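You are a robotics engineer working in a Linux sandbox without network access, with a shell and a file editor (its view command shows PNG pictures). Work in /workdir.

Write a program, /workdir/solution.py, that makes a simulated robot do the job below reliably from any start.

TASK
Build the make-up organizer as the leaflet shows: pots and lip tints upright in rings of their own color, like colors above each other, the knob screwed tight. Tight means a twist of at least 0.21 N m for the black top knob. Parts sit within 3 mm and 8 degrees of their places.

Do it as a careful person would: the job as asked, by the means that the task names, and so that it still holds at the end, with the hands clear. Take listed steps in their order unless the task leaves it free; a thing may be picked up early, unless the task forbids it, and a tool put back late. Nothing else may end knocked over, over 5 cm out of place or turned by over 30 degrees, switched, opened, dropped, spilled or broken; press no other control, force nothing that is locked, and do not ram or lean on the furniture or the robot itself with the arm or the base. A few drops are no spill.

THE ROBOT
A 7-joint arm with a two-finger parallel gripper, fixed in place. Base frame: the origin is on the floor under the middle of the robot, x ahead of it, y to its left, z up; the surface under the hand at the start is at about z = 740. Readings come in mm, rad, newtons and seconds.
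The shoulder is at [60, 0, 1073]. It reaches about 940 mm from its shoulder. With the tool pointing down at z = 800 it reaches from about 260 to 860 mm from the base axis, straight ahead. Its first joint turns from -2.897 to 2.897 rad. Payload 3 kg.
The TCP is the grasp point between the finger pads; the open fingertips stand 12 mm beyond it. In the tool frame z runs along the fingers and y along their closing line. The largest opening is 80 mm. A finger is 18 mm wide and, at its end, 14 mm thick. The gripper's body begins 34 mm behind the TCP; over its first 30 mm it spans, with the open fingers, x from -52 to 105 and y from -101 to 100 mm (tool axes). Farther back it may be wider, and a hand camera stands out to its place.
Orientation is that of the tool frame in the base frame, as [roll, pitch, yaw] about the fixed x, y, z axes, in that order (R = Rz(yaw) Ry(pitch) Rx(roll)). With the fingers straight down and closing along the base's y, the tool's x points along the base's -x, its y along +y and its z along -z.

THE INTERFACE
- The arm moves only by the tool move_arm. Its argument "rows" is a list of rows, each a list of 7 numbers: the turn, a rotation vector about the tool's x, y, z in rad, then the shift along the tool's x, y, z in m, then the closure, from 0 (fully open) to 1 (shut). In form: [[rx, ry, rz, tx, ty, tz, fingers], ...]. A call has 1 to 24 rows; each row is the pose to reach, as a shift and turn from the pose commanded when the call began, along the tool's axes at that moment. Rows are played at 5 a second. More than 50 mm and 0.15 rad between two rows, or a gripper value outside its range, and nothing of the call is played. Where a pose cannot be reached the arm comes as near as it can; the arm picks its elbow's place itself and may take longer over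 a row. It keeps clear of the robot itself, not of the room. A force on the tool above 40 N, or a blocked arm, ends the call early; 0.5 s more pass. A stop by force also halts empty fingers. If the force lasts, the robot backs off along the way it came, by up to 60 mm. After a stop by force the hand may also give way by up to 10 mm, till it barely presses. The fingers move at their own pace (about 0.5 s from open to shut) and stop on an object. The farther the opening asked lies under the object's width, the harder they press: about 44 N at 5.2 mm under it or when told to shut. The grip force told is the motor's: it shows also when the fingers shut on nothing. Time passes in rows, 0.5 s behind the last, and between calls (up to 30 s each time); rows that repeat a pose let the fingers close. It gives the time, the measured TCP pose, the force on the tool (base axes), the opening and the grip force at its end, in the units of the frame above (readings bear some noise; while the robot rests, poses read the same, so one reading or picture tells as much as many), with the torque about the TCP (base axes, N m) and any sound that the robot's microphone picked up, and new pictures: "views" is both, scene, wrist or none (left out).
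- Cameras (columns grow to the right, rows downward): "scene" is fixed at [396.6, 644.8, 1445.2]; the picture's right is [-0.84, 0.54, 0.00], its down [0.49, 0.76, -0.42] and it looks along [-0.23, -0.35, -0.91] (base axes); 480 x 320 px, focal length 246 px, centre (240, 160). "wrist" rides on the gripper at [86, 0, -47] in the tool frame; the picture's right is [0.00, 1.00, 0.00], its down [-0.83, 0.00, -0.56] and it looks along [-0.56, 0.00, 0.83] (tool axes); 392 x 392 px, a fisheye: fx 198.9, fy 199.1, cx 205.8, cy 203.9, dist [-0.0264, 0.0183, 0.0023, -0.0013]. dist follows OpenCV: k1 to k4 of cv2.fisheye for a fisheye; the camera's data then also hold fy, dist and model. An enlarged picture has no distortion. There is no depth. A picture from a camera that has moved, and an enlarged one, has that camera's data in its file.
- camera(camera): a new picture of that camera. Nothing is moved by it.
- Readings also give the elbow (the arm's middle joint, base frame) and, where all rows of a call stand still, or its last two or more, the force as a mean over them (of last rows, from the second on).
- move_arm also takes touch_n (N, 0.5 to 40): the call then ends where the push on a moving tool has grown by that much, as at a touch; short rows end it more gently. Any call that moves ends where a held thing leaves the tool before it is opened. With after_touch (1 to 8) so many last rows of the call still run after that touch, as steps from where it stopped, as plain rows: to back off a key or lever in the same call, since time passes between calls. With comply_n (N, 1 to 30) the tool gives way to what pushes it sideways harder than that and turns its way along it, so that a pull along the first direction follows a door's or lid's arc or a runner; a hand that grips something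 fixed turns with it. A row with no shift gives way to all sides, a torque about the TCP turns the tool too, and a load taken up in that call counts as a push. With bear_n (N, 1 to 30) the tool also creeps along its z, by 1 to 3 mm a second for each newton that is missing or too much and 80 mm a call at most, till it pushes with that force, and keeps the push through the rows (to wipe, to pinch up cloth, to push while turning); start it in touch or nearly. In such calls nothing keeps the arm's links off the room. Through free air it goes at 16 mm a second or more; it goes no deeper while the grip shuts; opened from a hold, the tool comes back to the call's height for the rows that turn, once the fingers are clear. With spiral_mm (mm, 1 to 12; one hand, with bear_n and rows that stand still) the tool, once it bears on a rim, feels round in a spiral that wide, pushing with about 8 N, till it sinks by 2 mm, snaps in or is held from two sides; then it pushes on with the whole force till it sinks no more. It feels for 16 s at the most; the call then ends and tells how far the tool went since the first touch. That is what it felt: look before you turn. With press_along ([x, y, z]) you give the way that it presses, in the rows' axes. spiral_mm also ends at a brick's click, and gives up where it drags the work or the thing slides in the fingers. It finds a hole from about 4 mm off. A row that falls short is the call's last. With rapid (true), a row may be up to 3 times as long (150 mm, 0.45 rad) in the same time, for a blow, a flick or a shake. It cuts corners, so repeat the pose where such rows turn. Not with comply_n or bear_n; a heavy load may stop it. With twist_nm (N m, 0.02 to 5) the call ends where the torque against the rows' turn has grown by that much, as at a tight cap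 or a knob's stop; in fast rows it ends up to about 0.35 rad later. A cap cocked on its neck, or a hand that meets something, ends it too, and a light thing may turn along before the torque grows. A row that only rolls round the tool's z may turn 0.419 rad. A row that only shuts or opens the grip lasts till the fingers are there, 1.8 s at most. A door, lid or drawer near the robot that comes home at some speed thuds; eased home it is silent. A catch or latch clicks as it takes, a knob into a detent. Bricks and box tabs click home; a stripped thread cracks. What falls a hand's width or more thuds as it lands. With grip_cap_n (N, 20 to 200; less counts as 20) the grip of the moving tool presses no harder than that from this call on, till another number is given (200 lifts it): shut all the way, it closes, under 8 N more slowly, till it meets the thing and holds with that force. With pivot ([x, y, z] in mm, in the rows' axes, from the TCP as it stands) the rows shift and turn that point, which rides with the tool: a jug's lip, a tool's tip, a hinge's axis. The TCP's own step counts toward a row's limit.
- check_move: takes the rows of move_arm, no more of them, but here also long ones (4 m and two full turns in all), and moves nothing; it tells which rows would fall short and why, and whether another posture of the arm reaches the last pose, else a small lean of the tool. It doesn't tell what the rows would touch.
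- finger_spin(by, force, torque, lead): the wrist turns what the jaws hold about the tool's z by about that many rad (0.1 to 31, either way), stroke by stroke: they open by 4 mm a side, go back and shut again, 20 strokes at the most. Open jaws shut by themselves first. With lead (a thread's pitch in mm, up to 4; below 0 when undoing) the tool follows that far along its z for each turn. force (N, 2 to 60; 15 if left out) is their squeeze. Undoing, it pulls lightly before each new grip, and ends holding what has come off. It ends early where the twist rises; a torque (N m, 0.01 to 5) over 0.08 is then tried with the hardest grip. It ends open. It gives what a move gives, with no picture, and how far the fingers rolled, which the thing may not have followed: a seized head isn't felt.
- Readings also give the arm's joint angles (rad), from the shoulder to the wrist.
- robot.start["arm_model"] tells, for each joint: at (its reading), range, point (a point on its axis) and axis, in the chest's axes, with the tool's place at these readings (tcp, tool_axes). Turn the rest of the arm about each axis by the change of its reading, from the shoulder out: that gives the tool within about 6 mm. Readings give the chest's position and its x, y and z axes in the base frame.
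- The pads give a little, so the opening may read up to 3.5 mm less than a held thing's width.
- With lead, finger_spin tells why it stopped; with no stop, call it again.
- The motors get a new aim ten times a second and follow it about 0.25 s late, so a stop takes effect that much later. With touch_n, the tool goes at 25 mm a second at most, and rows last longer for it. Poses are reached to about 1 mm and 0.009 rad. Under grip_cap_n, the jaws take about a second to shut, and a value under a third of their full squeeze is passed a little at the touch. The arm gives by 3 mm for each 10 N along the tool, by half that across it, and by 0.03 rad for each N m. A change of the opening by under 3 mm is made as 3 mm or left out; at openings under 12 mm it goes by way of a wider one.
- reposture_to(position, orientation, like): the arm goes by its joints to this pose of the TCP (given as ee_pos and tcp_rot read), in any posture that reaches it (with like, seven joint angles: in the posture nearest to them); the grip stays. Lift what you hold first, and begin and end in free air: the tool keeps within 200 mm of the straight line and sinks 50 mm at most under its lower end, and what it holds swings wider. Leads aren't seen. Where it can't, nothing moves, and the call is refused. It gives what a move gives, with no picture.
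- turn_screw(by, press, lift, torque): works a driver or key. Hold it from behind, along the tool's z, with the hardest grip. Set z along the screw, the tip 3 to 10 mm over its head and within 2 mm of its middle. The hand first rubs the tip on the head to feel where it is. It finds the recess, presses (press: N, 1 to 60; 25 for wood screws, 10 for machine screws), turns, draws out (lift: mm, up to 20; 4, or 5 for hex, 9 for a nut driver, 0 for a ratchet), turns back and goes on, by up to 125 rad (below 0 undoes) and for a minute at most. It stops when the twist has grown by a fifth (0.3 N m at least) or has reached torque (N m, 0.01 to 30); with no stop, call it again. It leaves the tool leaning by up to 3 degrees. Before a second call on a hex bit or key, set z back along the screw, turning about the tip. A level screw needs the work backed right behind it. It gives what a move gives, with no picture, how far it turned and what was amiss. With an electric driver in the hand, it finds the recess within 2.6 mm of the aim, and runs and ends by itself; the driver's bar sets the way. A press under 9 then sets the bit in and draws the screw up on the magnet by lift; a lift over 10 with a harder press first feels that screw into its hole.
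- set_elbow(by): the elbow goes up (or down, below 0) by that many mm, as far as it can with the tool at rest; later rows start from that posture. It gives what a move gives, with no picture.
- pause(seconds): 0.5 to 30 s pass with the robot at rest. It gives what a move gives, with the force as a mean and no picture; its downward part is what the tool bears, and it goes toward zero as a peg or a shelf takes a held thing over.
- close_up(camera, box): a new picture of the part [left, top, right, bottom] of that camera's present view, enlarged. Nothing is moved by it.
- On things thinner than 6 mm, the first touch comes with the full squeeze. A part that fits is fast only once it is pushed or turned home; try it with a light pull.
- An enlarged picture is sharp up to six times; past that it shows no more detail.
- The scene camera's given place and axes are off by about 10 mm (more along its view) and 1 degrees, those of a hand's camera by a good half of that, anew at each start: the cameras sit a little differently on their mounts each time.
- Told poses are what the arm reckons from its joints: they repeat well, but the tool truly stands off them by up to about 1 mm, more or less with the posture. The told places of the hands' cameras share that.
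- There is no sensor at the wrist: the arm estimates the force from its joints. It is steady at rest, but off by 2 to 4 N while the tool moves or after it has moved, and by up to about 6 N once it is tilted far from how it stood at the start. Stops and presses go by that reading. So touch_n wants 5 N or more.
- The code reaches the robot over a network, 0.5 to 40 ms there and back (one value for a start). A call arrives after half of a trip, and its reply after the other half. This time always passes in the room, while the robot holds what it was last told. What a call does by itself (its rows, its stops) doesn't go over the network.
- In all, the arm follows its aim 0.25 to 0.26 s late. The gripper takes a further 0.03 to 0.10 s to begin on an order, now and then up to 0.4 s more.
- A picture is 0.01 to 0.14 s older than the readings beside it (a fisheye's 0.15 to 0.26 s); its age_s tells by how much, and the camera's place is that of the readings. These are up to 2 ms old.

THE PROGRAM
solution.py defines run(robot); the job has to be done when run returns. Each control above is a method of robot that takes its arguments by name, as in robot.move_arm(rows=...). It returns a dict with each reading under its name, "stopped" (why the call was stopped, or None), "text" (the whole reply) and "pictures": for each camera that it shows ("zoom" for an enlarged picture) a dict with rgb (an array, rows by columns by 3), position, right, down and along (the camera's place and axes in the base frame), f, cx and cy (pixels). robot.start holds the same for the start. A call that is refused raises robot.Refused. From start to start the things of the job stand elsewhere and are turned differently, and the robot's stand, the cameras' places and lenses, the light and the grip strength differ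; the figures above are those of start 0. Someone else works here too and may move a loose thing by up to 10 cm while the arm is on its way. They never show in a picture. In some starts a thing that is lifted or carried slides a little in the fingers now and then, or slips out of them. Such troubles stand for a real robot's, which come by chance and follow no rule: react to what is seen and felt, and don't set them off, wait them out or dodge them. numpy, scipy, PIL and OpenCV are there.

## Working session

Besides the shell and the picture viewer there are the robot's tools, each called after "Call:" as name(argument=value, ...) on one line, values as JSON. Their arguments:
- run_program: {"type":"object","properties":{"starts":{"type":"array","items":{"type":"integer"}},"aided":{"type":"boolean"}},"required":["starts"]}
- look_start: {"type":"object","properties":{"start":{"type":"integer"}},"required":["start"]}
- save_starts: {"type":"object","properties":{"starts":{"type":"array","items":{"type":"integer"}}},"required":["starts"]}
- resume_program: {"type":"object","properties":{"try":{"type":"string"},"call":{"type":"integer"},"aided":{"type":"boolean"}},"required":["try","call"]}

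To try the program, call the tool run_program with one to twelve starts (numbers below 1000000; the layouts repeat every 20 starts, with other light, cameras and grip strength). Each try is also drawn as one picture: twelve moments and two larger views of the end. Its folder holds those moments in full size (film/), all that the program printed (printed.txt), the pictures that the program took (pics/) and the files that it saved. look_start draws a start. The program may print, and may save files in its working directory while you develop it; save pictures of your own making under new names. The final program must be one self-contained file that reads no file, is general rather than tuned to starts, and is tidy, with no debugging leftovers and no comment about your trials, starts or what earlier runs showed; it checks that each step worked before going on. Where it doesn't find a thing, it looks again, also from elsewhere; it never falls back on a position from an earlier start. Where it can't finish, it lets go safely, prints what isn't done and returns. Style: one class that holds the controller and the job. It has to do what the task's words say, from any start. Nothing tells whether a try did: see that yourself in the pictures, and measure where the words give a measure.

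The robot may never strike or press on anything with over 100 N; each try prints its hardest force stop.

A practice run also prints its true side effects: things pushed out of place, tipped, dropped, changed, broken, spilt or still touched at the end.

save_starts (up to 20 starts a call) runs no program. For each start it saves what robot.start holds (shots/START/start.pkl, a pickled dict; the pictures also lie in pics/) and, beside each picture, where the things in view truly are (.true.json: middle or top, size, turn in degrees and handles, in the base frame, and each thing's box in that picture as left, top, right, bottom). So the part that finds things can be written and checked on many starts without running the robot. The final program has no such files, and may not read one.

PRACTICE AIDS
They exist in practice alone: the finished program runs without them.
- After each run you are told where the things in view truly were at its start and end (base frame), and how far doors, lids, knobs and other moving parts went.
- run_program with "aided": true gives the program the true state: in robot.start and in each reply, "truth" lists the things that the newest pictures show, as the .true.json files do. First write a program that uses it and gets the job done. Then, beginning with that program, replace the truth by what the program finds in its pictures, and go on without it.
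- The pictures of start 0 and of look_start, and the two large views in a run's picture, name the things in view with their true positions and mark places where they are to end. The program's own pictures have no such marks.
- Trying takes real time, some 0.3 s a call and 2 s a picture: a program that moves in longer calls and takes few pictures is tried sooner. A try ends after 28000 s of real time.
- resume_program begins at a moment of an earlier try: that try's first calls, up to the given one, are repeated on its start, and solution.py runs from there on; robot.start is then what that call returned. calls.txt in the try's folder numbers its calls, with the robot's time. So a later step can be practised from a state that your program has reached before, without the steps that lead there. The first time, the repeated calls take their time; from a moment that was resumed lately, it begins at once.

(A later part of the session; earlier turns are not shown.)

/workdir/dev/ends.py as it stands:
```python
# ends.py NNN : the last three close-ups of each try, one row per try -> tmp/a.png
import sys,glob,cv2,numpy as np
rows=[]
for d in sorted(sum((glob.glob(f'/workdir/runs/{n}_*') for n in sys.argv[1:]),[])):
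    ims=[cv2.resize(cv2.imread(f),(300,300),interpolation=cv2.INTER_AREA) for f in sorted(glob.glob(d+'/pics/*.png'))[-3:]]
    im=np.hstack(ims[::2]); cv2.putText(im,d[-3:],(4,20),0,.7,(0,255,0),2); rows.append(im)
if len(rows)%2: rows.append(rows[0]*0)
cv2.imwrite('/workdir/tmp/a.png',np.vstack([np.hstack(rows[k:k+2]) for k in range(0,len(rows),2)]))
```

```bash
cd /workdir && sed -n 1400,1780p solution.py
```

```text
        or lay it on a free spot."""
        solids = self.obstacles(part)
        if stance == 'place':
            places = self.places(part)
            tools = places @ pose(rotation=yaw(part.round * np.arctan2(*grip.pose[:2, 1]))) @ grip.pose
            eyes = carry(tools, [CAMERA])[:, 0]
            hidden = [free_run(eye, np.array([(*place[:2, 3], part.level)]), solids)[0] < 1
                      for eye, place in zip(eyes, places)]
            leans = np.arccos(-tools[:, 2, 2].clip(-1, 1))
            risks = np.where(leans < 1.6, 4 * leans + 2 * np.array(hidden), np.inf)
        elif stance == 'prop':
            risk, tool = self.resting(part, grip, stance)
            along, _, out = part.size / 2
            area = lattice(np.linspace(-along - 5, along + 5, 35), OVERHANG + np.linspace(-out, out + 15, 6), [0])
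            free = gaps(carry(RIM, area), solids[2:], 30).min(1)
            good = [k for k in np.flatnonzero(free > 2) if self.pusher(RIM[k], solids) is not None]
            tools = (RIM[good, None] @ pose((0, OVERHANG, 0), [yaw(0), yaw(np.pi)]) @ tool).reshape(-1, 4, 4)
            risks = risk + np.repeat(10 / free[good] + np.linalg.norm(RIM[good, :3, 3] - part.seen, axis=1) / 400, 2)
        else:
            risk, tool = self.resting(part, grip, stance)
            spots = lattice(np.arange(-130, 131, 43), np.arange(-450, 451, 45), [0])
            board = beside(spots, np.array(BOARD_SOLIDS[1:2]))[:, 0]
            spots[:, 2] = TABLE * (board > 0)
            free = beside(spots, np.array(solids[2:])).min(1) - part.size.max() / 2
            good = (free > 25) & (abs(board) > part.size.max() / 2 + np.where(board > 0, 25, 4))
            i, j = lattice(np.flatnonzero(good), range(12)).astype(int).T
            tools = pose(spots[i], np.array([yaw(angle) for angle in np.arange(12) * np.pi / 6])[j]) @ tool
            risks = risk + 100 / free[i].clip(1, 110) + np.linalg.norm(spots[i] - part.seen, axis=1) / 400
            if stance == 'lie' and part.round:
                home = (self.shoulder() - spots[i]) * (1, 1, 0)
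                homeward = (tools[:, :3, :3] @ grip.pose[2, :3] * unit(home)).sum(1)
                risks += abs(np.linalg.norm(home, axis=1) - 560) / 80 - 3 * homeward
        risks = risks + 0.05 * np.linalg.norm(tools[:, :3, 0] - self.aim[:3, 0], axis=1)
        return next(self.ranked(tools, min(grip.width + 7, 80), solids, risks), (np.inf, None))

    def plan(self, part, stance):
        """The safest grip with which the part can be taken and brought to the stance, or None."""
        least = [(grip.risk + 1.9 + (0 if stance == 'place' else self.resting(part, grip, stance)[0]), grip)
                 for grip in self.grips(part, stance)]
        best, limit = None, np.inf
        for bound, grip in sorted(least, key=lambda entry: entry[0])[:500 if stance == 'place' else 25]:
            if bound >= limit:
                break
            risk, tool = self.berth(part, grip, stance)
            if grip.risk + risk < limit and self.reachable(part.pose @ grip.pose, tool):
                best, limit = grip, grip.risk + risk - 0.3
        return best

    # ------------------------------------------------------------ handling

    def take(self, part, grip):
        """Comes over the part, sees that it is still there, and grips it. A part that shows badly from
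        here is believed when it has been found on the same spot again. A grip counts as a miss until it holds."""
        self.misses.append(part.pose @ grip.pose)
        self.travel(raised(part.pose @ grip.pose, 45), grip.gape)
        placed = self.confirm(part, part.pose)
        if placed is None and not any(apart(doubt, part.pose)[0] < 3 for doubt in self.doubts):
            self.doubts.append(part.pose)
            part.pose = None
            raise RuntimeError(f'the {part.name} is not where it was')
        placed = part.pose if placed is None else placed
        by_edges = part.flat and abs(grip.pose[1, 1]) < 0.5
        pick = raised(placed @ grip.pose, -1.2 * by_edges)
        self.go(raised(pick, 30), rest=0)
        blocked = self.go(pick, 10, 1, touch_n=8) and self.tool()[2, 3] > pick[2, 3] + 2.5
        if not blocked:
            self.squeeze(grip.width)
        opening = self.reading['opening']
        if blocked or not min(grip.width, part.size[1]) - (3 if part.flat else 4) < opening < grip.width + 2.5:
            self.set_jaws(grip.gape)
            for other in self.parts:
                if other is part or not other.done and other.pose is not None and apart(other.pose, placed)[0] < 70:
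                    other.pose = None
            raise RuntimeError(f'the fingers missed the {part.name}')
        self.misses.pop()
        held = inv(self.tool()) @ placed
        held[1, 3] = 0
        square = abs(part.size - opening).argmin() if part.flat else abs(held[1, :3]).argmax()
        if not part.flat and abs(held[1, 2]) < 0.7:
            held[:3, :3] = swing(held[:3, 2], unit(held[:3, 2] * (1, 0, 1))) @ held[:3, :3]
        else:
            held[:3, :3] = swing(held[:3, square], np.array([0, np.copysign(1, held[1, square]), 0])) @ held[:3, :3]
        if part.flat:
            grip.width = part.size[square]
        grip.pose, grip.settled, grip.opening = inv(held), inv(held), opening
        self.held, self.grip = part, grip
        part.pose, part.wedged, part.done = None, False, False

    def lift(self, height):
        """Lifts the held part, and tells whether it came along. A knob stays if its thread has caught."""
        if self.held.kind == 'knob' and self.go(raised(self.aim, 8), 2, 0, touch_n=8):
            return False
        self.go(raised(self.aim, height), 9, 0)
        return True

    def gauge(self, picture):
        """Measures how the part sits in the fingers, and tells whether it has slid."""
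        part, tool = self.held, self.tool()
        held, solids = inv(self.grip.settled), self.obstacles()
        views = self.views([picture], solids)

        def fitted(start, freedom, reaches):
            placed, support = self.fit(part.shape, start, views, solids, np.array(freedom), reaches, tool[:3, :3])
            aside = np.linalg.norm((placed @ self.grip.settled - tool)[:2, 3])
            looks = self.match(part.shape, placed[None], views)[0]
            unlikely = np.clip(aside - 1.5, 0, 4) * 0.03 + max(apart(placed, tool @ held)[1] - 0.6, 0) / 2
            return support + looks / 3 - unlikely, placed

        score, placed = fitted(tool @ held, (0.4, 0.4, 0.4, 0.005, 0.004, 0.005), (1.5, 1.2, 1))
        slides = self.random.normal(size=(900, 3)) * (4, 5, 0.1)
        slides[600:, 2] = np.linspace(-1.3, 1.3, 300)
        tries = tool @ np.array([nudge((x, 0, z, 0, pitch, 0)) for x, z, pitch in slides]) @ held
        drops, pitches = (range(0, 33, 4), (-0.6, -0.3, 0, 0.3, 0.6)) if part.kind == 'tint' else ((0, 4, 8, 12), [0])
        starts = [tool @ nudge((0, 0, 0, 0, pitch, 0)) @ inv(tool) @ raised(tool @ held, -drop)
                  for drop, pitch in product(drops, pitches)]
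        starts += list(tries[np.argsort(-self.match(part.shape, tries, views))[:6 if score > 0.7 else 30]])
        better, shifted = max((fitted(start, (3, 0.4, 4, 0.005, 0.08, 0.005), (4, 3, 2, 1.2, 1)) for start in starts),
                           key=lambda result: result[0])
        has_slid = better > score + 0.07 and np.dot(apart(shifted, placed), (1, 30)) > 1.8
        self.grip.pose = inv(shifted if has_slid else placed) @ tool
        if has_slid:
            self.grip.settled = self.grip.pose
        return has_slid

    def hover(self, stance):
        """Brings the part over its berth, allowing for how it sits in the fingers. Gives the stance
        that is still to be had, the part's pose in it, and a picture of both. A round part that has
        slid far is no longer held well enough to go into its place."""
        part, first, picture = self.held, inv(self.grip.pose), None
        for _ in range(4):
            if stance == 'place' and part.round and apart(inv(self.grip.pose), first)[0] > 15:
                stance = 'stand'
            ladder = (*part.stances[part.stances.index(stance):], 'stand')
            stance, tool = next(((s, tool) for s in ladder for tool in [self.berth(part, self.grip, s)[1]]
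                                 if tool is not None), (stance, None))
            if tool is None and (picture is None or stance == 'place'):
                raise RuntimeError(f'there is no room to put the {part.name} down')
            if tool is None:
                break
            target = tool @ inv(self.grip.pose)
            self.travel(raised(tool, 16 + (part.entry - part.level + part.size[2] / 2 if stance == 'place' else 4)))
            points = carry(self.aim @ inv(self.grip.pose), part.shape.points)
            picture = self.snap(np.vstack([points, points - 18 * UP]), 26 if part.round else 14)
            if not self.gauge(picture):
                break
        return stance, target, picture

    def align(self, target, picture):
        """The target as the picture shows it, which is free of the arm's own errors."""
        part = self.held
        solids = self.obstacles() + self.solids_of(part, self.tool() @ inv(self.grip.pose))
        form, start = self.landmark()
        found = self.fit(form, start, [picture], solids, np.array([0.8, 0.8, 0.3, 1e-3, 1e-3, 0.004]), (2, 1.2, 1))[0]
        return pose((found @ inv(start) @ target)[:3, 3], found[:3, :3] @ start[:3, :3].T @ target[:3, :3])

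    def height_over(self, target):
        return (self.tool() @ inv(self.grip.pose))[2, 3] - target[2, 3]

    def lower(self, target):
        """Lowers the part till it stands at the target's height or something keeps it up. Tells how high it stays."""
        height = self.height_over(target)
        for _ in range(4):
            self.go(raised(self.aim, -height - 2.5), 3, touch_n=7)
            before, height = height, self.height_over(target)
            if height < 2.5 or height > before - 1.5:
                break
        return height

    def push_upright(self, part, propped):
        """Pushes the lower edge of a propped part to the board's rim, so that the part rises upright."""
        rim = RIM[np.linalg.norm(RIM[:, :3, 3] - propped[:3, 3], axis=1).argmin()]
        tool = self.pusher(rim, self.obstacles())
        if tool is not None and self.reachable(tool):
            self.travel(raised(tool, 45), 50)
            self.go(raised(tool, 10), 10, 0, touch_n=8)
            self.go(raised(tool, -5), 2, touch_n=5)
            self.go(raised(self.tool(), 1.5), 1)
            self.go(pose(-33 * rim[:3, 1]) @ self.aim, 2, touch_n=10)
            self.go(pose(8 * rim[:3, 1] + 2 * UP) @ self.aim, 2, 0)
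            self.go(raised(self.aim, 60), 15)
        return rim @ pose((0, 2.5, TABLE + part.size[2] / 2))

    def feel_in(self):
        """Lets the tool feel round for the opening, and push the part in."""
        self.reading = self.robot.move_arm(rows=self.rows([self.aim] * 2), views='none', bear_n=9, spiral_mm=4,
                                           press_along=(-self.aim[2, :3]).tolist())
        self.aim = self.tool()

    def insert(self, target):
        """Lowers the part into its place, or the knob onto its thread, and tells whether it went in."""
        part = self.held
        rise = part.entry - part.level + part.size[2] / 2 + 3
        self.settle(raised(target @ self.grip.pose, rise), part.size[0] / 2 * (not part.round))
        seat = raised(target, THREAD * (part.kind == 'knob'))
        if self.lower(seat) > 2.5 and not part.flat:
            self.feel_in()
        return self.height_over(seat) < (8 if part.flat else 2.5) or not self.lift(rise + 13 - self.height_over(target))

    def tighten(self):
        """Screws the knob down, and tells whether it is tight. The hand comes back to the first axis
        between its turns, as the loose base would wander along with it."""
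        (x, y, z), self.held = self.held.seen + 7 * UP, None
        for _ in range(5):
            self.set_jaws(self.grip.width + 12)
            untwist = np.clip(self.reading['joint angles'][6] + 1.4, -2.8, 2.8)
            self.settle(pose((x, y, z), downward(np.arctan2(-self.aim[0, 1], self.aim[1, 1]) + untwist)))
            self.reading = self.robot.finger_spin(by=31, force=25, torque=0.33, lead=1.25)
            self.aim, z = self.tool(), self.tool()[2, 3]
            if 'torque' in (self.reading['stopped'] or '') and self.reading['fingers rolled'] < 1:
                return True
        return False

    def let_go(self):
        """Opens the fingers and rises."""
        self.held = None
        self.set_jaws(max(self.grip.width + 7, self.reading['opening']))
        self.play(self.line(raised(self.aim, 20), 10) + [raised(self.aim, 35)] + [raised(self.aim, 50)] * 3)

    def deliver(self, stance):
        """Puts the held part in its place, or down on a free spot."""
        for count, shift in enumerate((*SHIFTS[:None if self.held.flat else 4], None)):
            if count == 3:
                self.track_base()
            stance, target, picture = self.hover(stance if shift or stance != 'place' else 'stand')
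            if stance != 'place':
                self.go(raised(self.aim, -self.height_over(target) - 6), 4, touch_n=6)
                break
            if self.insert(self.align(target, picture) @ pose((*shift, 0))):
                break
        self.leave(stance, target)

    def leave(self, stance, target):
        """Lets go of the part where it has arrived, and looks at how it came to rest."""
        part = self.held
        part.seen = (self.tool() @ inv(self.grip.pose))[:3, 3]
        screwed = part.kind == 'knob' and stance == 'place'
        firm = not screwed or self.tighten()
        self.let_go()
        if screwed:
            self.track_base()
            target = self.places(part)[0]
        if stance == 'prop':
            target = self.push_upright(part, target)
        placed = self.confirm(part, target) if stance == 'place' else None
        if placed is not None:
            self.note(part, placed)
        if placed is None or not self.in_place(part):
            if stance == 'place':
                self.track_base()
            self.look_for(part, part.seen, 25, [target])
        part.done = stance == 'place' and firm and part.pose is not None and self.in_place(part)

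    # ------------------------------------------------------------ the job

    def move(self, part, stance):
        grip = self.plan(part, stance)
        if grip:
            self.take(part, grip)
            if self.lift(30):
                self.deliver(stance)
            else:
                self.leave('place', None)
        return bool(grip)

    def drag(self, part):
        """Pushes or draws a part that lies too near to other things into the open, with the shut fingers."""
        shift, tool, rise = self.plan_drag(part)
        if shift is None:
            return False
        self.travel(raised(tool, 25), 0)
        if self.go(raised(tool, -9), 2, touch_n=5):
            self.go(raised(self.tool(), rise))
            self.go(pose(shift + 6 * unit(shift)) @ self.aim, 2, 2, touch_n=20 if rise > 0 else 12)
        self.go(raised(self.aim, 40), 10)
        self.set_jaws(80)
        self.track_base()
        before = part.seen
        if self.look_for(part, before + shift / 2, 40):
            part.wedged = (part.seen - before) @ shift < shift @ shift / 5
        return True

    def advance(self, parts):
        """Takes one of the parts a step nearer to its place, or else clears room round it.
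        As a last resort the hand gives up some of its leeway to the leaflet."""
        for part in self.parts:
            if part.pose is None and (part.seen is not None or any(part is other for other in parts)):
                self.find(part)
        for part in parts:
            if part.kind != 'knob' and part.pose[2, 2] > 0.8 and self.in_place(part):
                part.done = True
                return
        on_base = [part for part in parts if abs(carry(part.pose, part.shape.points)[:, :2]).max(1).min() < 90]
        for group in (on_base, parts):
            for rung in range(4):
                if any((rung or part.pose[2, 2] > 0.8) and self.move(part, stance)
                       for part in group for stance in part.stances[rung:rung + 1]):
                    return
            if any(self.drag(part) for part in group):
                return
        others = [other for other in self.parts if other.round and not other.done and other.kind != parts[0].kind
                  and other.pose is not None and apart(other.pose, parts[0].pose)[0] < 170]
        for other in sorted(others, key=lambda other: apart(other.pose, parts[0].pose)[0]):
            if any(self.move(other, stance) for stance in other.stances[1:]):
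                return
        if self.leeway > 0 and gaps(parts[0].seen, self.leaflet, 60) < 60:
            self.leaflet, self.leeway = slid(self.leaflet, pose((2, 0, 0))), self.leeway - 2
        parts[0].pose, parts[0].wedged = None, False
        raise RuntimeError(f'the {parts[0].name} cannot be gripped')

    def back_off(self):
        """After a step that went wrong: rises, and puts down what is still in the fingers."""
        if not self.held and self.reading['opening'] > 2:
            self.set_jaws(min(self.reading['opening'] + 4, 80))
        if self.tool()[2, 3] < 200:
            self.go(raised(self.tool(), 40), 15)
        if self.held:
            self.deliver('stand')

    def pursue(self, open_task):
        """Works on the parts of which the test is true, until there are none."""
        troubled = False
        for _ in range(45):
            try:
                if troubled:
                    self.back_off()
                    self.track_base()
                troubled, parts = False, list(filter(open_task, self.parts))
                if not parts:
                    return
                self.advance(parts)
            except (RuntimeError, ValueError, self.robot.Refused) as trouble:
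                print(f'Trying again: {trouble}.')
                troubled = True
        raise LookupError(f'the {parts[0].name} would not go in')

    def inspect(self):
        """Looks the top of the organizer over, and takes back what does not stand in its place."""
        pictures = self.look_around((0, 0, 100), 230, 90, 3, (-0.2, 0.1))
        for part in self.parts:
            if part.kind in ('knob', 'tint'):
                solids = self.obstacles(part)
                score, placed = self.rate(part, part.pose, self.views(pictures, solids), solids)
                self.note(part, placed)
                if score < SURE or not self.in_place(part):
                    part.done = self.look_for(part, part.seen, 25) and self.in_place(part)

    def build(self):
        self.survey(self.find_site())
        if any(part.pose is None for part in self.parts):
            self.survey([], (0.05, 0.35), ZONES + OUTSKIRTS)
        self.pursue(lambda part: part.kind in SQUAT and part.pose is not None and part.pose[2, 2] <= 0.8)
        for kind in KINDS:
            self.pursue(lambda part: part.kind == kind and not part.done)
        self.inspect()
        self.pursue(lambda part: not part.done)

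    def give_up(self):
        """Sets down whatever is still in the fingers, and lifts the hand clear."""
        for step in (self.back_off, lambda: self.held and self.go(raised(self.aim, -250), 5, touch_n=5),
                     lambda: self.held and self.let_go(), lambda: self.go(raised(self.aim, 60))):
            try:
                step()
            except (RuntimeError, ValueError, self.robot.Refused) as trouble:
                print(f'While stopping: {trouble}.')

    def work(self):
        """Does the job; whatever ends it early, the hand is emptied and lifted clear."""
        try:
            self.build()
        except Exception as trouble:
            print(f'Stopping: {trouble}.')
            self.give_up()
        missing = [part.name for part in self.parts if not part.done]
        print(f'Not done: {", ".join(missing)}.' if missing else 'The organizer is built.')


def run(robot):
    Organizer(robot).work()
```

```bash
cd /workdir && cat runs/074_start317/printed.txt; grep -v move_arm runs/074_start317/calls.txt | grep -v check_move | awk '{printf "%s:%s:%s ", $1,$2,substr($4,1,3)}'; echo; awk 'NF>4' runs/074_start317/calls.txt | head; cat dev/pics.py
```

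```text
Trying again: a move was cut short: stopped in row 3: the force on the tool passed its limit at 43 N (the readings are from after the stop); the commanded pose is now the measured one.
Trying again: the brass collar cannot be gripped.
Trying again: the brass collar cannot be gripped.
The organizer is built.
1:0.2:cam 4:4.1:clo 8:10.6:clo 11:15.2:clo 14:19.9:clo 17:23.9:clo 21:29.9:clo 24:33.5:clo 31:48.1:clo 35:54.7:clo 41:69.4:clo 44:72.7:clo 48:78.7:clo 52:84.9:clo 55:89.4:clo 59:96.6:clo 63:102.6:clo 66:106.5:clo 70:112.5:clo 74:119.7:clo 77:124.2:clo 81:130.0:clo 85:138.8:clo 88:173.2:clo 92:179.4:clo 96:185.1:clo 99:199.4:clo 103:204.8:clo 107:211.0:clo 110:240.5:clo 114:247.3:clo 118:252.7:clo 121:287.3:clo 125:293.9:clo 129:299.5:clo 134:336.9:clo 141:351.0:clo 146:359.5:clo 151:366.6:clo 159:384.6:clo 165:395.0:clo 171:405.3:clo 179:423.3:clo 184:432.1:clo 190:442.5:clo 199:465.0:clo 207:476.8:clo 209:479.4:clo 211:481.6:clo 217:489.0:clo 223:498.6:clo 228:505.9:clo 236:518.3:clo 244:532.0:clo 251:539.8:clo 260:557.4:clo 262:560.1:clo 268:571.6:clo 270:574.7:clo 276:583.2:clo 280:589.6:clo 283:594.3:clo 287:604.2:clo 290:608.8:clo 294:615.3:clo 302:627.8:clo 310:641.5:clo 317:654.5:clo 327:669.0:clo 335:682.6:clo 342:695.6:clo 347:711.2:clo 355:724.8:clo 363:738.5:clo 369:749.0:clo 376:760.1:clo 383:770.0:clo 389:779.0:clo 396:791.5:clo 402:800.1:clo 408:810.3:clo 415:823.6:clo 422:833.3:clo 430:852.0:clo 437:865.2:clo 444:875.2:clo 450:883.8:clo 457:896.8:clo 462:904.7:clo 465:924.9:clo 472:936.2:clo 478:944.7:clo 482:951.3:clo 486:957.3:clo 490:980.9:rep 493:985.2:clo 496:989.9:clo 499:994.5:clo 502:998.1:clo 506:1004.7:clo 510:1013.7:clo 513:1021.1:clo 517:1027.3:clo 521:1033.3:clo 526:1057.3:clo 530:1064.3:clo 532:1068.5:rep 535:1073.1:clo 538:1076.9:clo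 542:1083.1:clo 546:1089.5:clo 549:1097.0:clo 553:1103.0:clo 557:1109.2:clo 568:1138.3:clo 571:1143.0:clo 575:1148.4:clo 578:1152.5:clo 582:1158.7:clo 586:1164.2:clo 590:1174.7:clo 596:1184.6:clo 601:1193.1:clo 605:1201.5:clo 612:1213.2:clo 622:1294.4:fin 628:1368.1:fin 634:1390.4:fin 639:1396.6:clo 643:1402.4:clo 646:1407.1:clo 647:1407.3:clo 651:1419.0:clo 657:1429.2:clo 663:1438.4:clo 667:1446.1:clo 674:1457.4:clo 679:1465.2:clo 685:1481.3:clo 692:1492.2:clo 699:1503.0:clo 704:1512.9:clo 710:1522.7:clo 715:1530.7:clo 718:1533.9:clo 722:1540.3:clo 725:1545.0:clo 
# python dev/pics.py RUN call_from call_to [size] : montage of the close-ups of an unaided try
import glob,json,numpy as np,re,sys,cv2
run=sys.argv[1]; sz=int(sys.argv[2]); ranges=[tuple(map(int,a.split('-'))) for a in sys.argv[3:]]
fs=sorted(glob.glob(f'/workdir/runs/{run}/pics/*_zoom.png'),key=lambda f:int(re.search(r'(\d+)_zoom',f)[1]))
calls=[l.split() for l in open(f'/workdir/runs/{run}/calls.txt') if 'close_up' in l]
ims=[]
for f,c in zip(fs,calls):
    if any(r[0]<=int(c[0])<=r[-1] for r in ranges):
        im=cv2.resize(cv2.imread(f),(sz,sz),interpolation=cv2.INTER_AREA); cv2.putText(im,f'{c[0]} t{float(c[1]):.0f}',(3,14),0,.5,(0,255,255),1); ims.append(im)
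cols=max(1,1300//sz)
while len(ims)%cols: ims.append(ims[0]*0)
cv2.imwrite('/workdir/tmp/a.png',np.vstack([np.hstack(ims[k:k+cols]) for k in range(0,len(ims),cols)]))
```

```bash
cd /workdir && cmp solution.py runs/074_start317/solution.py && python dev/pics.py 074_start317 185 450-612
```

```text
(no output)
```

View /workdir/tmp/a.png

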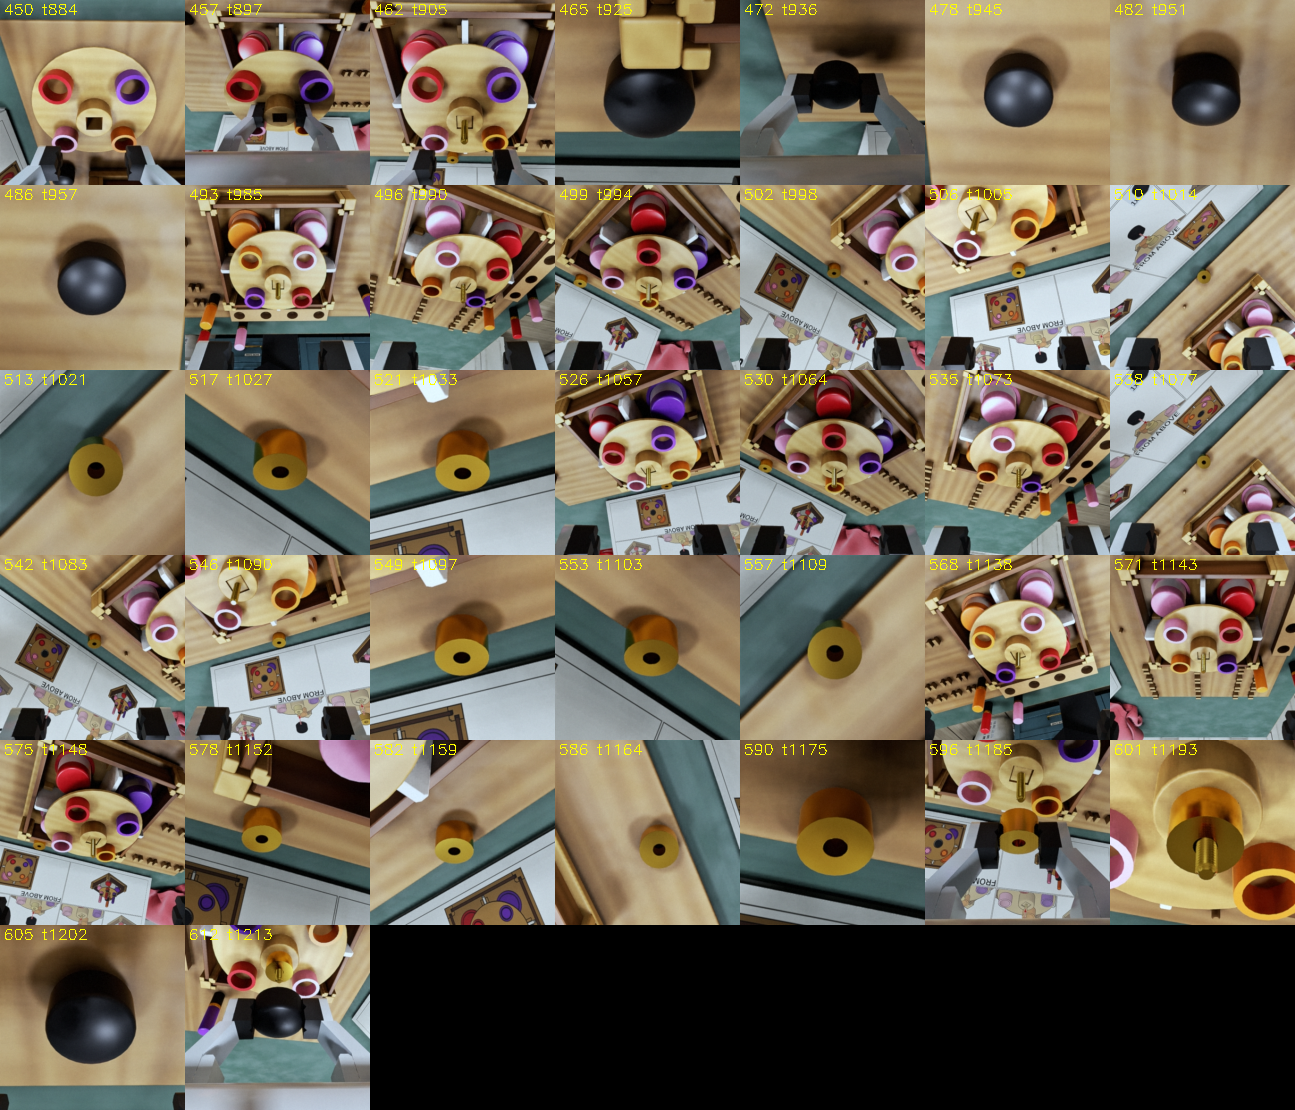

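```bash
cd /workdir && python dev/pics.py 074_start317 215 190-310; sed -n 236,262p runs/074_start317/calls.txt | tr '\n' ';'
```

```text
236 518.3 s close_up;237 520.1 s move_arm;238 521.6 s move_arm;239 523.1 s move_arm;240 527.7 s move_arm;241 528.4 s move_arm;242 530.0 s move_arm;243 531.9 s move_arm;244 532.0 s close_up;245 532.8 s check_move;246 533.2 s check_move;247 533.5 s check_move;248 533.9 s check_move;249 534.4 s check_move;250 539.8 s move_arm;251 539.8 s close_up;252 540.7 s move_arm;253 542.6 s move_arm;254 544.6 s move_arm;255 545.8 s move_arm;256 547.1 s move_arm;257 551.9 s move_arm;258 556.5 s move_arm;259 557.4 s move_arm;260 557.4 s close_up;261 560.0 s move_arm;262 560.1 s close_up;
```

View /workdir/tmp/a.png

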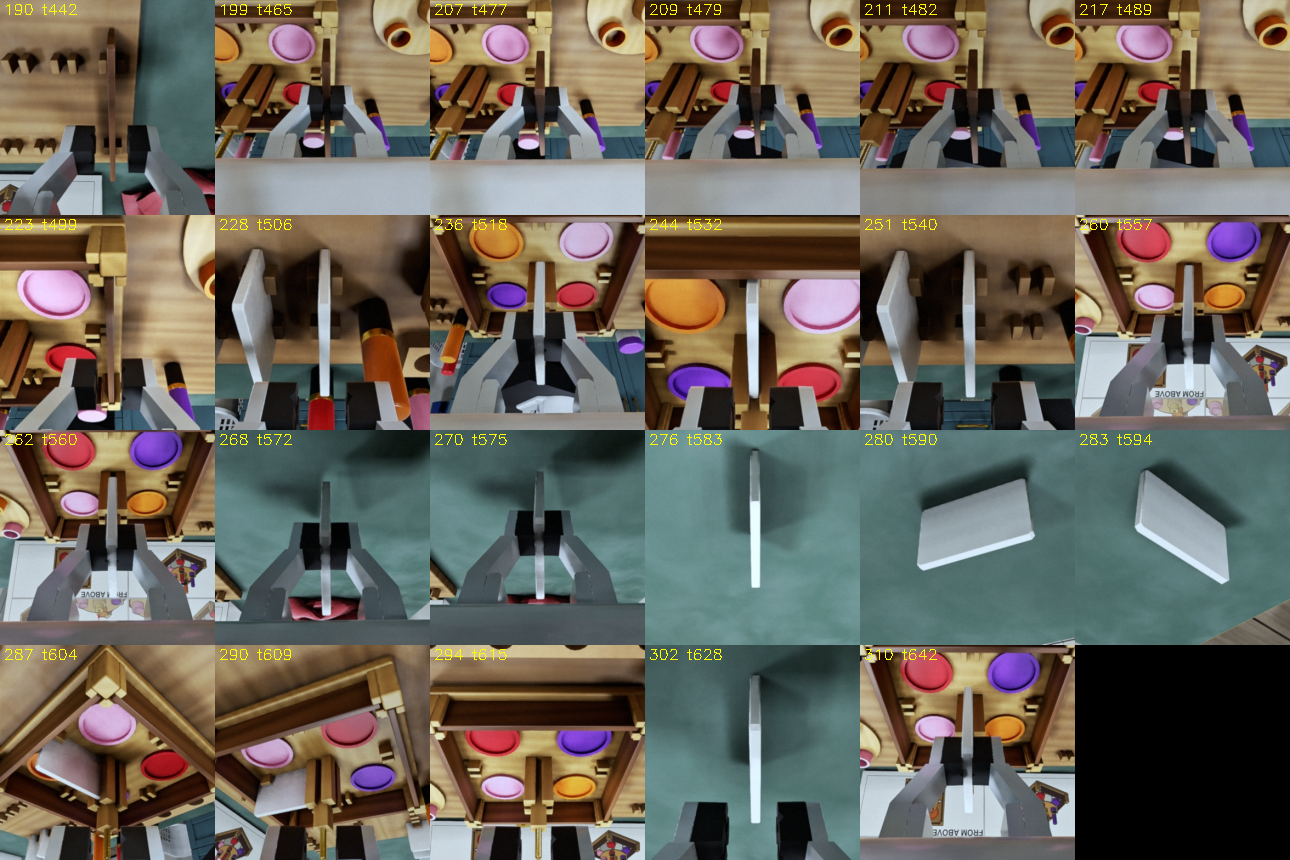

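Call:
run_program(starts=[320,321,322,323,324,325])

```text
start 320: the program ran to its end; ended at 1221 s after 616 calls; force stops 0; side effects: none; picture: runs/075_start320/film.png
truly, at the start (base frame, mm): long side rail middle [297.0, 651.0, 767.0], turned 45.0 degrees; white divider middle [187.0, 541.0, 775.0], turned 45.0 degrees; long side rail middle [322.0, 626.0, 767.0], turned 45.0 degrees; white divider middle [212.0, 516.0, 775.0], turned 45.0 degrees; long side rail middle [346.0, 601.0, 767.0], turned 45.0 degrees; white divider middle [237.0, 491.0, 775.0], turned 45.0 degrees; long side rail middle [371.0, 576.0, 767.0], turned 45.0 degrees; white divider middle [262.0, 467.0, 775.0], turned 45.0 degrees; red blush pot middle [557.0, 105.0, 756.0], turned 75.0 degrees; pink blush pot middle [447.0, 242.0, 768.0], turned -45.0 degrees; orange blush pot middle [646.0, 209.0, 756.0], turned -149.0 degrees; purple blush pot middle [535.0, 278.0, 768.0], turned 11.0 degrees; round upper tier middle [620.0, 352.0, 763.0], turned 45.0 degrees; brass collar middle [518.0, 518.0, 759.0], turned -127.0 degrees; red lip tint middle [404.0, 199.0, 775.0], turned 6.0 degrees; pink lip tint middle [345.0, 207.0, 749.0], turned -45.0 degrees
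truly, at the end (base frame, mm): long side rail middle [370.0, 370.0, 781.0], turned 135.0 degrees; white divider middle [397.0, 458.0, 789.0], turned 135.0 degrees; long side rail middle [486.0, 484.0, 781.0], turned -45.0 degrees; white divider middle [397.0, 398.0, 789.0], turned -135.0 degrees; long side rail middle [485.0, 369.0, 781.0], turned 45.0 degrees; white divider middle [459.0, 396.0, 789.0], turned -45.0 degrees; long side rail middle [371.0, 485.0, 781.0], turned 45.0 degrees; white divider middle [460.0, 458.0, 789.0], turned 45.0 degrees; red blush pot middle [428.0, 369.0, 782.0], turned 120.0 degrees; pink blush pot middle [488.0, 428.0, 782.0], turned -46.0 degrees; orange blush pot middle [428.0, 487.0, 782.0], turned -60.0 degrees; purple blush pot middle [369.0, 427.0, 782.0], turned 11.0 degrees; round upper tier middle [428.0, 427.0, 829.0], turned -45.0 degrees; brass collar middle [428.0, 428.0, 847.0], turned -128.0 degrees; red lip tint middle [429.0, 382.0, 857.0], turned -10.0 degrees; pink lip tint middle [473.0, 428.0, 857.0], turned 63.0 degrees
Trying again: the walnut rail slipped out of the fingers.
Trying again: the pink tint slipped out of the fingers.
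The organizer is built.

start 321: the program ran to its end; ended at 1129 s after 540 calls; force stops 0; side effects: none; picture: runs/075_start321/film.png
truly, at the start (base frame, mm): long side rail middle [226.0, 651.0, 767.0], turned 45.0 degrees; white divider middle [117.0, 541.0, 775.0], turned 45.0 degrees; long side rail middle [251.0, 626.0, 767.0], turned 45.0 degrees; white divider middle [141.0, 516.0, 775.0], turned 45.0 degrees; long side rail middle [276.0, 601.0, 767.0], turned 45.0 degrees; white divider middle [166.0, 491.0, 775.0], turned 45.0 degrees; long side rail middle [300.0, 576.0, 767.0], turned 45.0 degrees; white divider middle [191.0, 467.0, 775.0], turned 45.0 degrees; red blush pot middle [534.0, 178.0, 756.0], turned -71.0 degrees; pink blush pot middle [226.0, 311.0, 756.0], turned 39.0 degrees; orange blush pot middle [429.0, 161.0, 768.0], turned -171.0 degrees; purple blush pot middle [431.0, 297.0, 768.0], turned -45.0 degrees; round upper tier middle [568.0, 343.0, 763.0], turned -75.0 degrees; brass collar middle [440.0, 560.0, 759.0], turned -24.0 degrees; red lip tint middle [95.0, 431.0, 775.0], turned -59.0 degrees; pink lip tint middle [314.0, 219.0, 775.0], turned 105.0 degrees
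truly, at the end (base frame, mm): long side rail middle [301.0, 370.0, 781.0], turned -45.0 degrees; white divider middle [328.0, 458.0, 789.0], turned 135.0 degrees; long side rail middle [415.0, 485.0, 781.0], turned -45.0 degrees; white divider middle [327.0, 398.0, 789.0], turned -135.0 degrees; long side rail middle [414.0, 370.0, 781.0], turned 45.0 degrees; white divider middle [388.0, 397.0, 789.0], turned -45.0 degrees; long side rail middle [300.0, 486.0, 781.0], turned 45.0 degrees; white divider middle [389.0, 459.0, 789.0], turned 45.0 degrees; pink blush pot middle [417.0, 428.0, 782.0], turned 14.0 degrees; orange blush pot middle [357.0, 487.0, 782.0], turned -96.0 degrees; purple blush pot middle [298.0, 428.0, 782.0], turned -135.0 degrees; round upper tier middle [357.0, 428.0, 829.0], turned -45.0 degrees; brass collar middle [357.0, 428.0, 847.0], turned -25.0 degrees; red lip tint middle [356.0, 382.0, 857.0], turned -25.0 degrees; pink lip tint middle [402.0, 428.0, 857.0], turned 107.0 degrees; orange lip tint middle [358.0, 473.0, 857.0], turned -90.0 degrees
The organizer is built.

start 322: the program ran to its end; ended at 1016 s after 498 calls; force stops 0; side effects: none; picture: runs/075_start322/film.png
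truly, at the start (base frame, mm): long side rail middle [261.0, 686.0, 767.0], turned 45.0 degrees; white divider middle [152.0, 576.0, 775.0], turned 45.0 degrees; long side rail middle [286.0, 661.0, 767.0], turned 45.0 degrees; white divider middle [177.0, 552.0, 775.0], turned 45.0 degrees; long side rail middle [311.0, 636.0, 767.0], turned 45.0 degrees; white divider middle [201.0, 527.0, 775.0], turned 45.0 degrees; long side rail middle [336.0, 612.0, 767.0], turned 45.0 degrees; white divider middle [226.0, 502.0, 775.0], turned 45.0 degrees; red blush pot middle [523.0, 276.0, 768.0], turned -45.0 degrees; pink blush pot middle [338.0, 259.0, 756.0], turned -29.0 degrees; orange blush pot middle [471.0, 170.0, 768.0], turned -133.0 degrees; purple blush pot middle [479.0, 320.0, 768.0], turned 161.0 degrees; round upper tier middle [600.0, 397.0, 763.0], turned 28.0 degrees; brass collar middle [423.0, 609.0, 759.0], turned -119.0 degrees; red lip tint middle [237.0, 370.0, 775.0], turned -28.0 degrees; pink lip tint middle [384.0, 220.0, 775.0], turned 44.0 degrees
truly, at the end (base frame, mm): long side rail middle [336.0, 405.0, 781.0], turned 135.0 degrees; white divider middle [363.0, 492.0, 789.0], turned -45.0 degrees; long side rail middle [449.0, 405.0, 781.0], turned 45.0 degrees; white divider middle [422.0, 433.0, 789.0], turned 135.0 degrees; long side rail middle [450.0, 520.0, 781.0], turned -45.0 degrees; white divider middle [362.0, 433.0, 789.0], turned 45.0 degrees; long side rail middle [335.0, 520.0, 781.0], turned 45.0 degrees; white divider middle [423.0, 493.0, 789.0], turned 45.0 degrees; pink blush pot middle [452.0, 463.0, 782.0], turned 136.0 degrees; orange blush pot middle [392.0, 523.0, 782.0], turned -89.0 degrees; purple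 blush pot middle [333.0, 463.0, 782.0], turned -19.0 degrees; round upper tier middle [392.0, 463.0, 829.0], turned -45.0 degrees; brass collar middle [393.0, 463.0, 847.0], turned -115.0 degrees; red lip tint middle [392.0, 418.0, 857.0], turned -138.0 degrees; pink lip tint middle [437.0, 463.0, 857.0], turned 43.0 degrees; orange lip tint middle [393.0, 508.0, 857.0], turned -35.0 degrees
The organizer is built.

start 323: the program ran to its end; ended at 1522 s after 758 calls; force stops 0; side effects: none; picture: runs/075_start323/film.png
truly, at the start (base frame, mm): long side rail middle [262.0, 545.0, 767.0], turned 45.0 degrees; white divider middle [152.0, 435.0, 775.0], turned 45.0 degrees; long side rail middle [286.0, 520.0, 767.0], turned 45.0 degrees; white divider middle [177.0, 410.0, 775.0], turned 45.0 degrees; long side rail middle [311.0, 495.0, 767.0], turned 45.0 degrees; white divider middle [201.0, 385.0, 775.0], turned 45.0 degrees; long side rail middle [336.0, 470.0, 767.0], turned 45.0 degrees; white divider middle [226.0, 361.0, 775.0], turned 45.0 degrees; red blush pot middle [434.0, 1.0, 760.0], turned -37.0 degrees; pink blush pot middle [448.0, 126.0, 768.0], turned -62.0 degrees; orange blush pot middle [594.0, 67.0, 756.0], turned -155.0 degrees; purple blush pot middle [467.0, 191.0, 768.0], turned -45.0 degrees; round upper tier middle [608.0, 231.0, 763.0], turned -59.0 degrees; brass collar middle [509.0, 451.0, 750.0], turned -47.0 degrees; red lip tint middle [134.0, 325.0, 775.0], turned -18.0 degrees; pink lip tint middle [310.0, 135.0, 749.0], turned -53.0 degrees
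truly, at the end (base frame, mm): long side rail middle [335.0, 264.0, 781.0], turned 135.0 degrees; white divider middle [362.0, 353.0, 789.0], turned 135.0 degrees; long side rail middle [449.0, 264.0, 781.0], turned 45.0 degrees; white divider middle [362.0, 291.0, 789.0], turned -135.0 degrees; long side rail middle [335.0, 380.0, 781.0], turned -135.0 degrees; white divider middle [423.0, 352.0, 789.0], turned 45.0 degrees; long side rail middle [450.0, 379.0, 781.0], turned 135.0 degrees; white divider middle [423.0, 292.0, 789.0], turned -45.0 degrees; red blush pot middle [393.0, 263.0, 782.0], turned 143.0 degrees; pink blush pot middle [452.0, 322.0, 782.0], turned -47.0 degrees; orange blush pot middle [392.0, 381.0, 782.0], turned -155.0 degrees; purple blush pot middle [333.0, 322.0, 782.0], turned 150.0 degrees; round upper tier middle [392.0, 322.0, 829.0], turned -45.0 degrees; brass collar middle [393.0, 322.0, 847.0], turned 161.0 degrees; red lip tint middle [392.0, 277.0, 857.0], turned -19.0 degrees; pink lip tint middle [437.0, 322.0, 857.0], turned 169.0 degrees
Trying again: the white divider slipped out of the fingers.
The organizer is built.

start 324: the program ran to its end; ended at 1076 s after 517 calls; force stops 1, the hardest at 40 N; side effects: none; picture: runs/075_start324/film.png
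truly, at the start (base frame, mm): long side rail middle [720.0, 150.0, 767.0], turned 0.0 degrees; white divider middle [565.0, 150.0, 775.0], turned 0.0 degrees; long side rail middle [720.0, 115.0, 767.0], turned 0.0 degrees; white divider middle [565.0, 115.0, 775.0], turned 0.0 degrees; long side rail middle [720.0, 80.0, 767.0], turned 0.0 degrees; white divider middle [565.0, 80.0, 775.0], turned 0.0 degrees; long side rail middle [720.0, 45.0, 767.0], turned 0.0 degrees; white divider middle [565.0, 45.0, 775.0], turned 0.0 degrees; red blush pot middle [679.0, -408.0, 756.0], turned 32.0 degrees; pink blush pot middle [480.0, -260.0, 756.0], turned -91.0 degrees; orange blush pot middle [522.0, -414.0, 756.0], turned -11.0 degrees; purple blush pot middle [615.0, -245.0, 768.0], turned -90.0 degrees; round upper tier middle [737.0, -290.0, 763.0], turned 0.0 degrees; red lip tint middle [530.0, -229.0, 787.0], turned 56.0 degrees; pink lip tint middle [526.0, -290.0, 787.0], turned 123.0 degrees; orange lip tint middle [479.0, -57.0, 775.0], turned 14.0 degrees
truly, at the end (base frame, mm): long side rail middle [574.0, -101.0, 781.0], turned 90.0 degrees; white divider middle [698.0, -100.0, 789.0], turned -180.0 degrees; long side rail middle [654.0, -19.0, 781.0], turned 180.0 degrees; white divider middle [655.0, -57.0, 789.0], turned -90.0 degrees; long side rail middle [654.0, -182.0, 781.0], turned 180.0 degrees; white divider middle [655.0, -144.0, 789.0], turned 90.0 degrees; long side rail middle [736.0, -101.0, 781.0], turned -90.0 degrees; white divider middle [612.0, -100.0, 789.0], turned 0.0 degrees; pink blush pot middle [697.0, -143.0, 782.0], turned 28.0 degrees; orange blush pot middle [697.0, -58.0, 782.0], turned -12.0 degrees; purple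 blush pot middle [614.0, -58.0, 782.0], turned 180.0 degrees; round upper tier middle [655.0, -100.0, 829.0], turned -90.0 degrees; brass collar middle [655.0, -100.0, 847.0], turned -8.0 degrees; red lip tint middle [622.0, -132.0, 857.0], turned 76.0 degrees; pink lip tint middle [686.0, -133.0, 857.0], turned 89.0 degrees; orange lip tint middle [686.0, -68.0, 857.0], turned 67.0 degrees
The organizer is built.

start 325: the program ran to its end; ended at 1204 s after 590 calls; force stops 0; side effects: none; picture: runs/075_start325/film.png
truly, at the start (base frame, mm): long side rail middle [297.0, 651.0, 767.0], turned 45.0 degrees; white divider middle [187.0, 541.0, 775.0], turned 45.0 degrees; long side rail middle [322.0, 626.0, 767.0], turned 45.0 degrees; white divider middle [212.0, 516.0, 775.0], turned 45.0 degrees; long side rail middle [346.0, 601.0, 767.0], turned 45.0 degrees; white divider middle [237.0, 491.0, 775.0], turned 45.0 degrees; long side rail middle [371.0, 576.0, 767.0], turned 45.0 degrees; white divider middle [262.0, 467.0, 775.0], turned 45.0 degrees; red blush pot middle [580.0, 156.0, 756.0], turned 178.0 degrees; pink blush pot middle [369.0, 231.0, 756.0], turned -146.0 degrees; orange blush pot middle [535.0, 209.0, 768.0], turned -121.0 degrees; purple blush pot middle [502.0, 297.0, 768.0], turned -45.0 degrees; round upper tier middle [644.0, 346.0, 763.0], turned -62.0 degrees; brass collar middle [501.0, 593.0, 750.0], turned -48.0 degrees; red lip tint middle [445.0, 206.0, 787.0], turned 131.0 degrees; pink lip tint middle [385.0, 279.0, 787.0], turned -45.0 degrees
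truly, at the end (base frame, mm): long side rail middle [370.0, 370.0, 781.0], turned -45.0 degrees; white divider middle [399.0, 457.0, 789.0], turned 135.0 degrees; long side rail middle [485.0, 370.0, 781.0], turned 45.0 degrees; white divider middle [458.0, 459.0, 789.0], turned 45.0 degrees; long side rail middle [486.0, 485.0, 781.0], turned -45.0 degrees; white divider middle [458.0, 397.0, 789.0], turned 135.0 degrees; long side rail middle [371.0, 485.0, 781.0], turned 45.0 degrees; white divider middle [397.0, 397.0, 789.0], turned 45.0 degrees; red blush pot middle [428.0, 368.0, 782.0], turned 88.0 degrees; pink blush pot middle [488.0, 428.0, 782.0], turned -26.0 degrees; orange blush pot middle [428.0, 488.0, 782.0], turned 14.0 degrees; purple blush pot middle [368.0, 428.0, 782.0], turned 135.0 degrees; round upper tier middle [428.0, 428.0, 829.0], turned -45.0 degrees; brass collar middle [428.0, 427.0, 847.0], turned 83.0 degrees; red lip tint middle [429.0, 383.0, 857.0], turned 150.0 degrees; pink lip tint middle [474.0, 428.0, 857.0], turned -46.0 degrees
The organizer is built.
```

```bash
cd /workdir && python dev/ends.py 075; cp solution.py tmp/solution_075.py
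```

```text
(no output)
```

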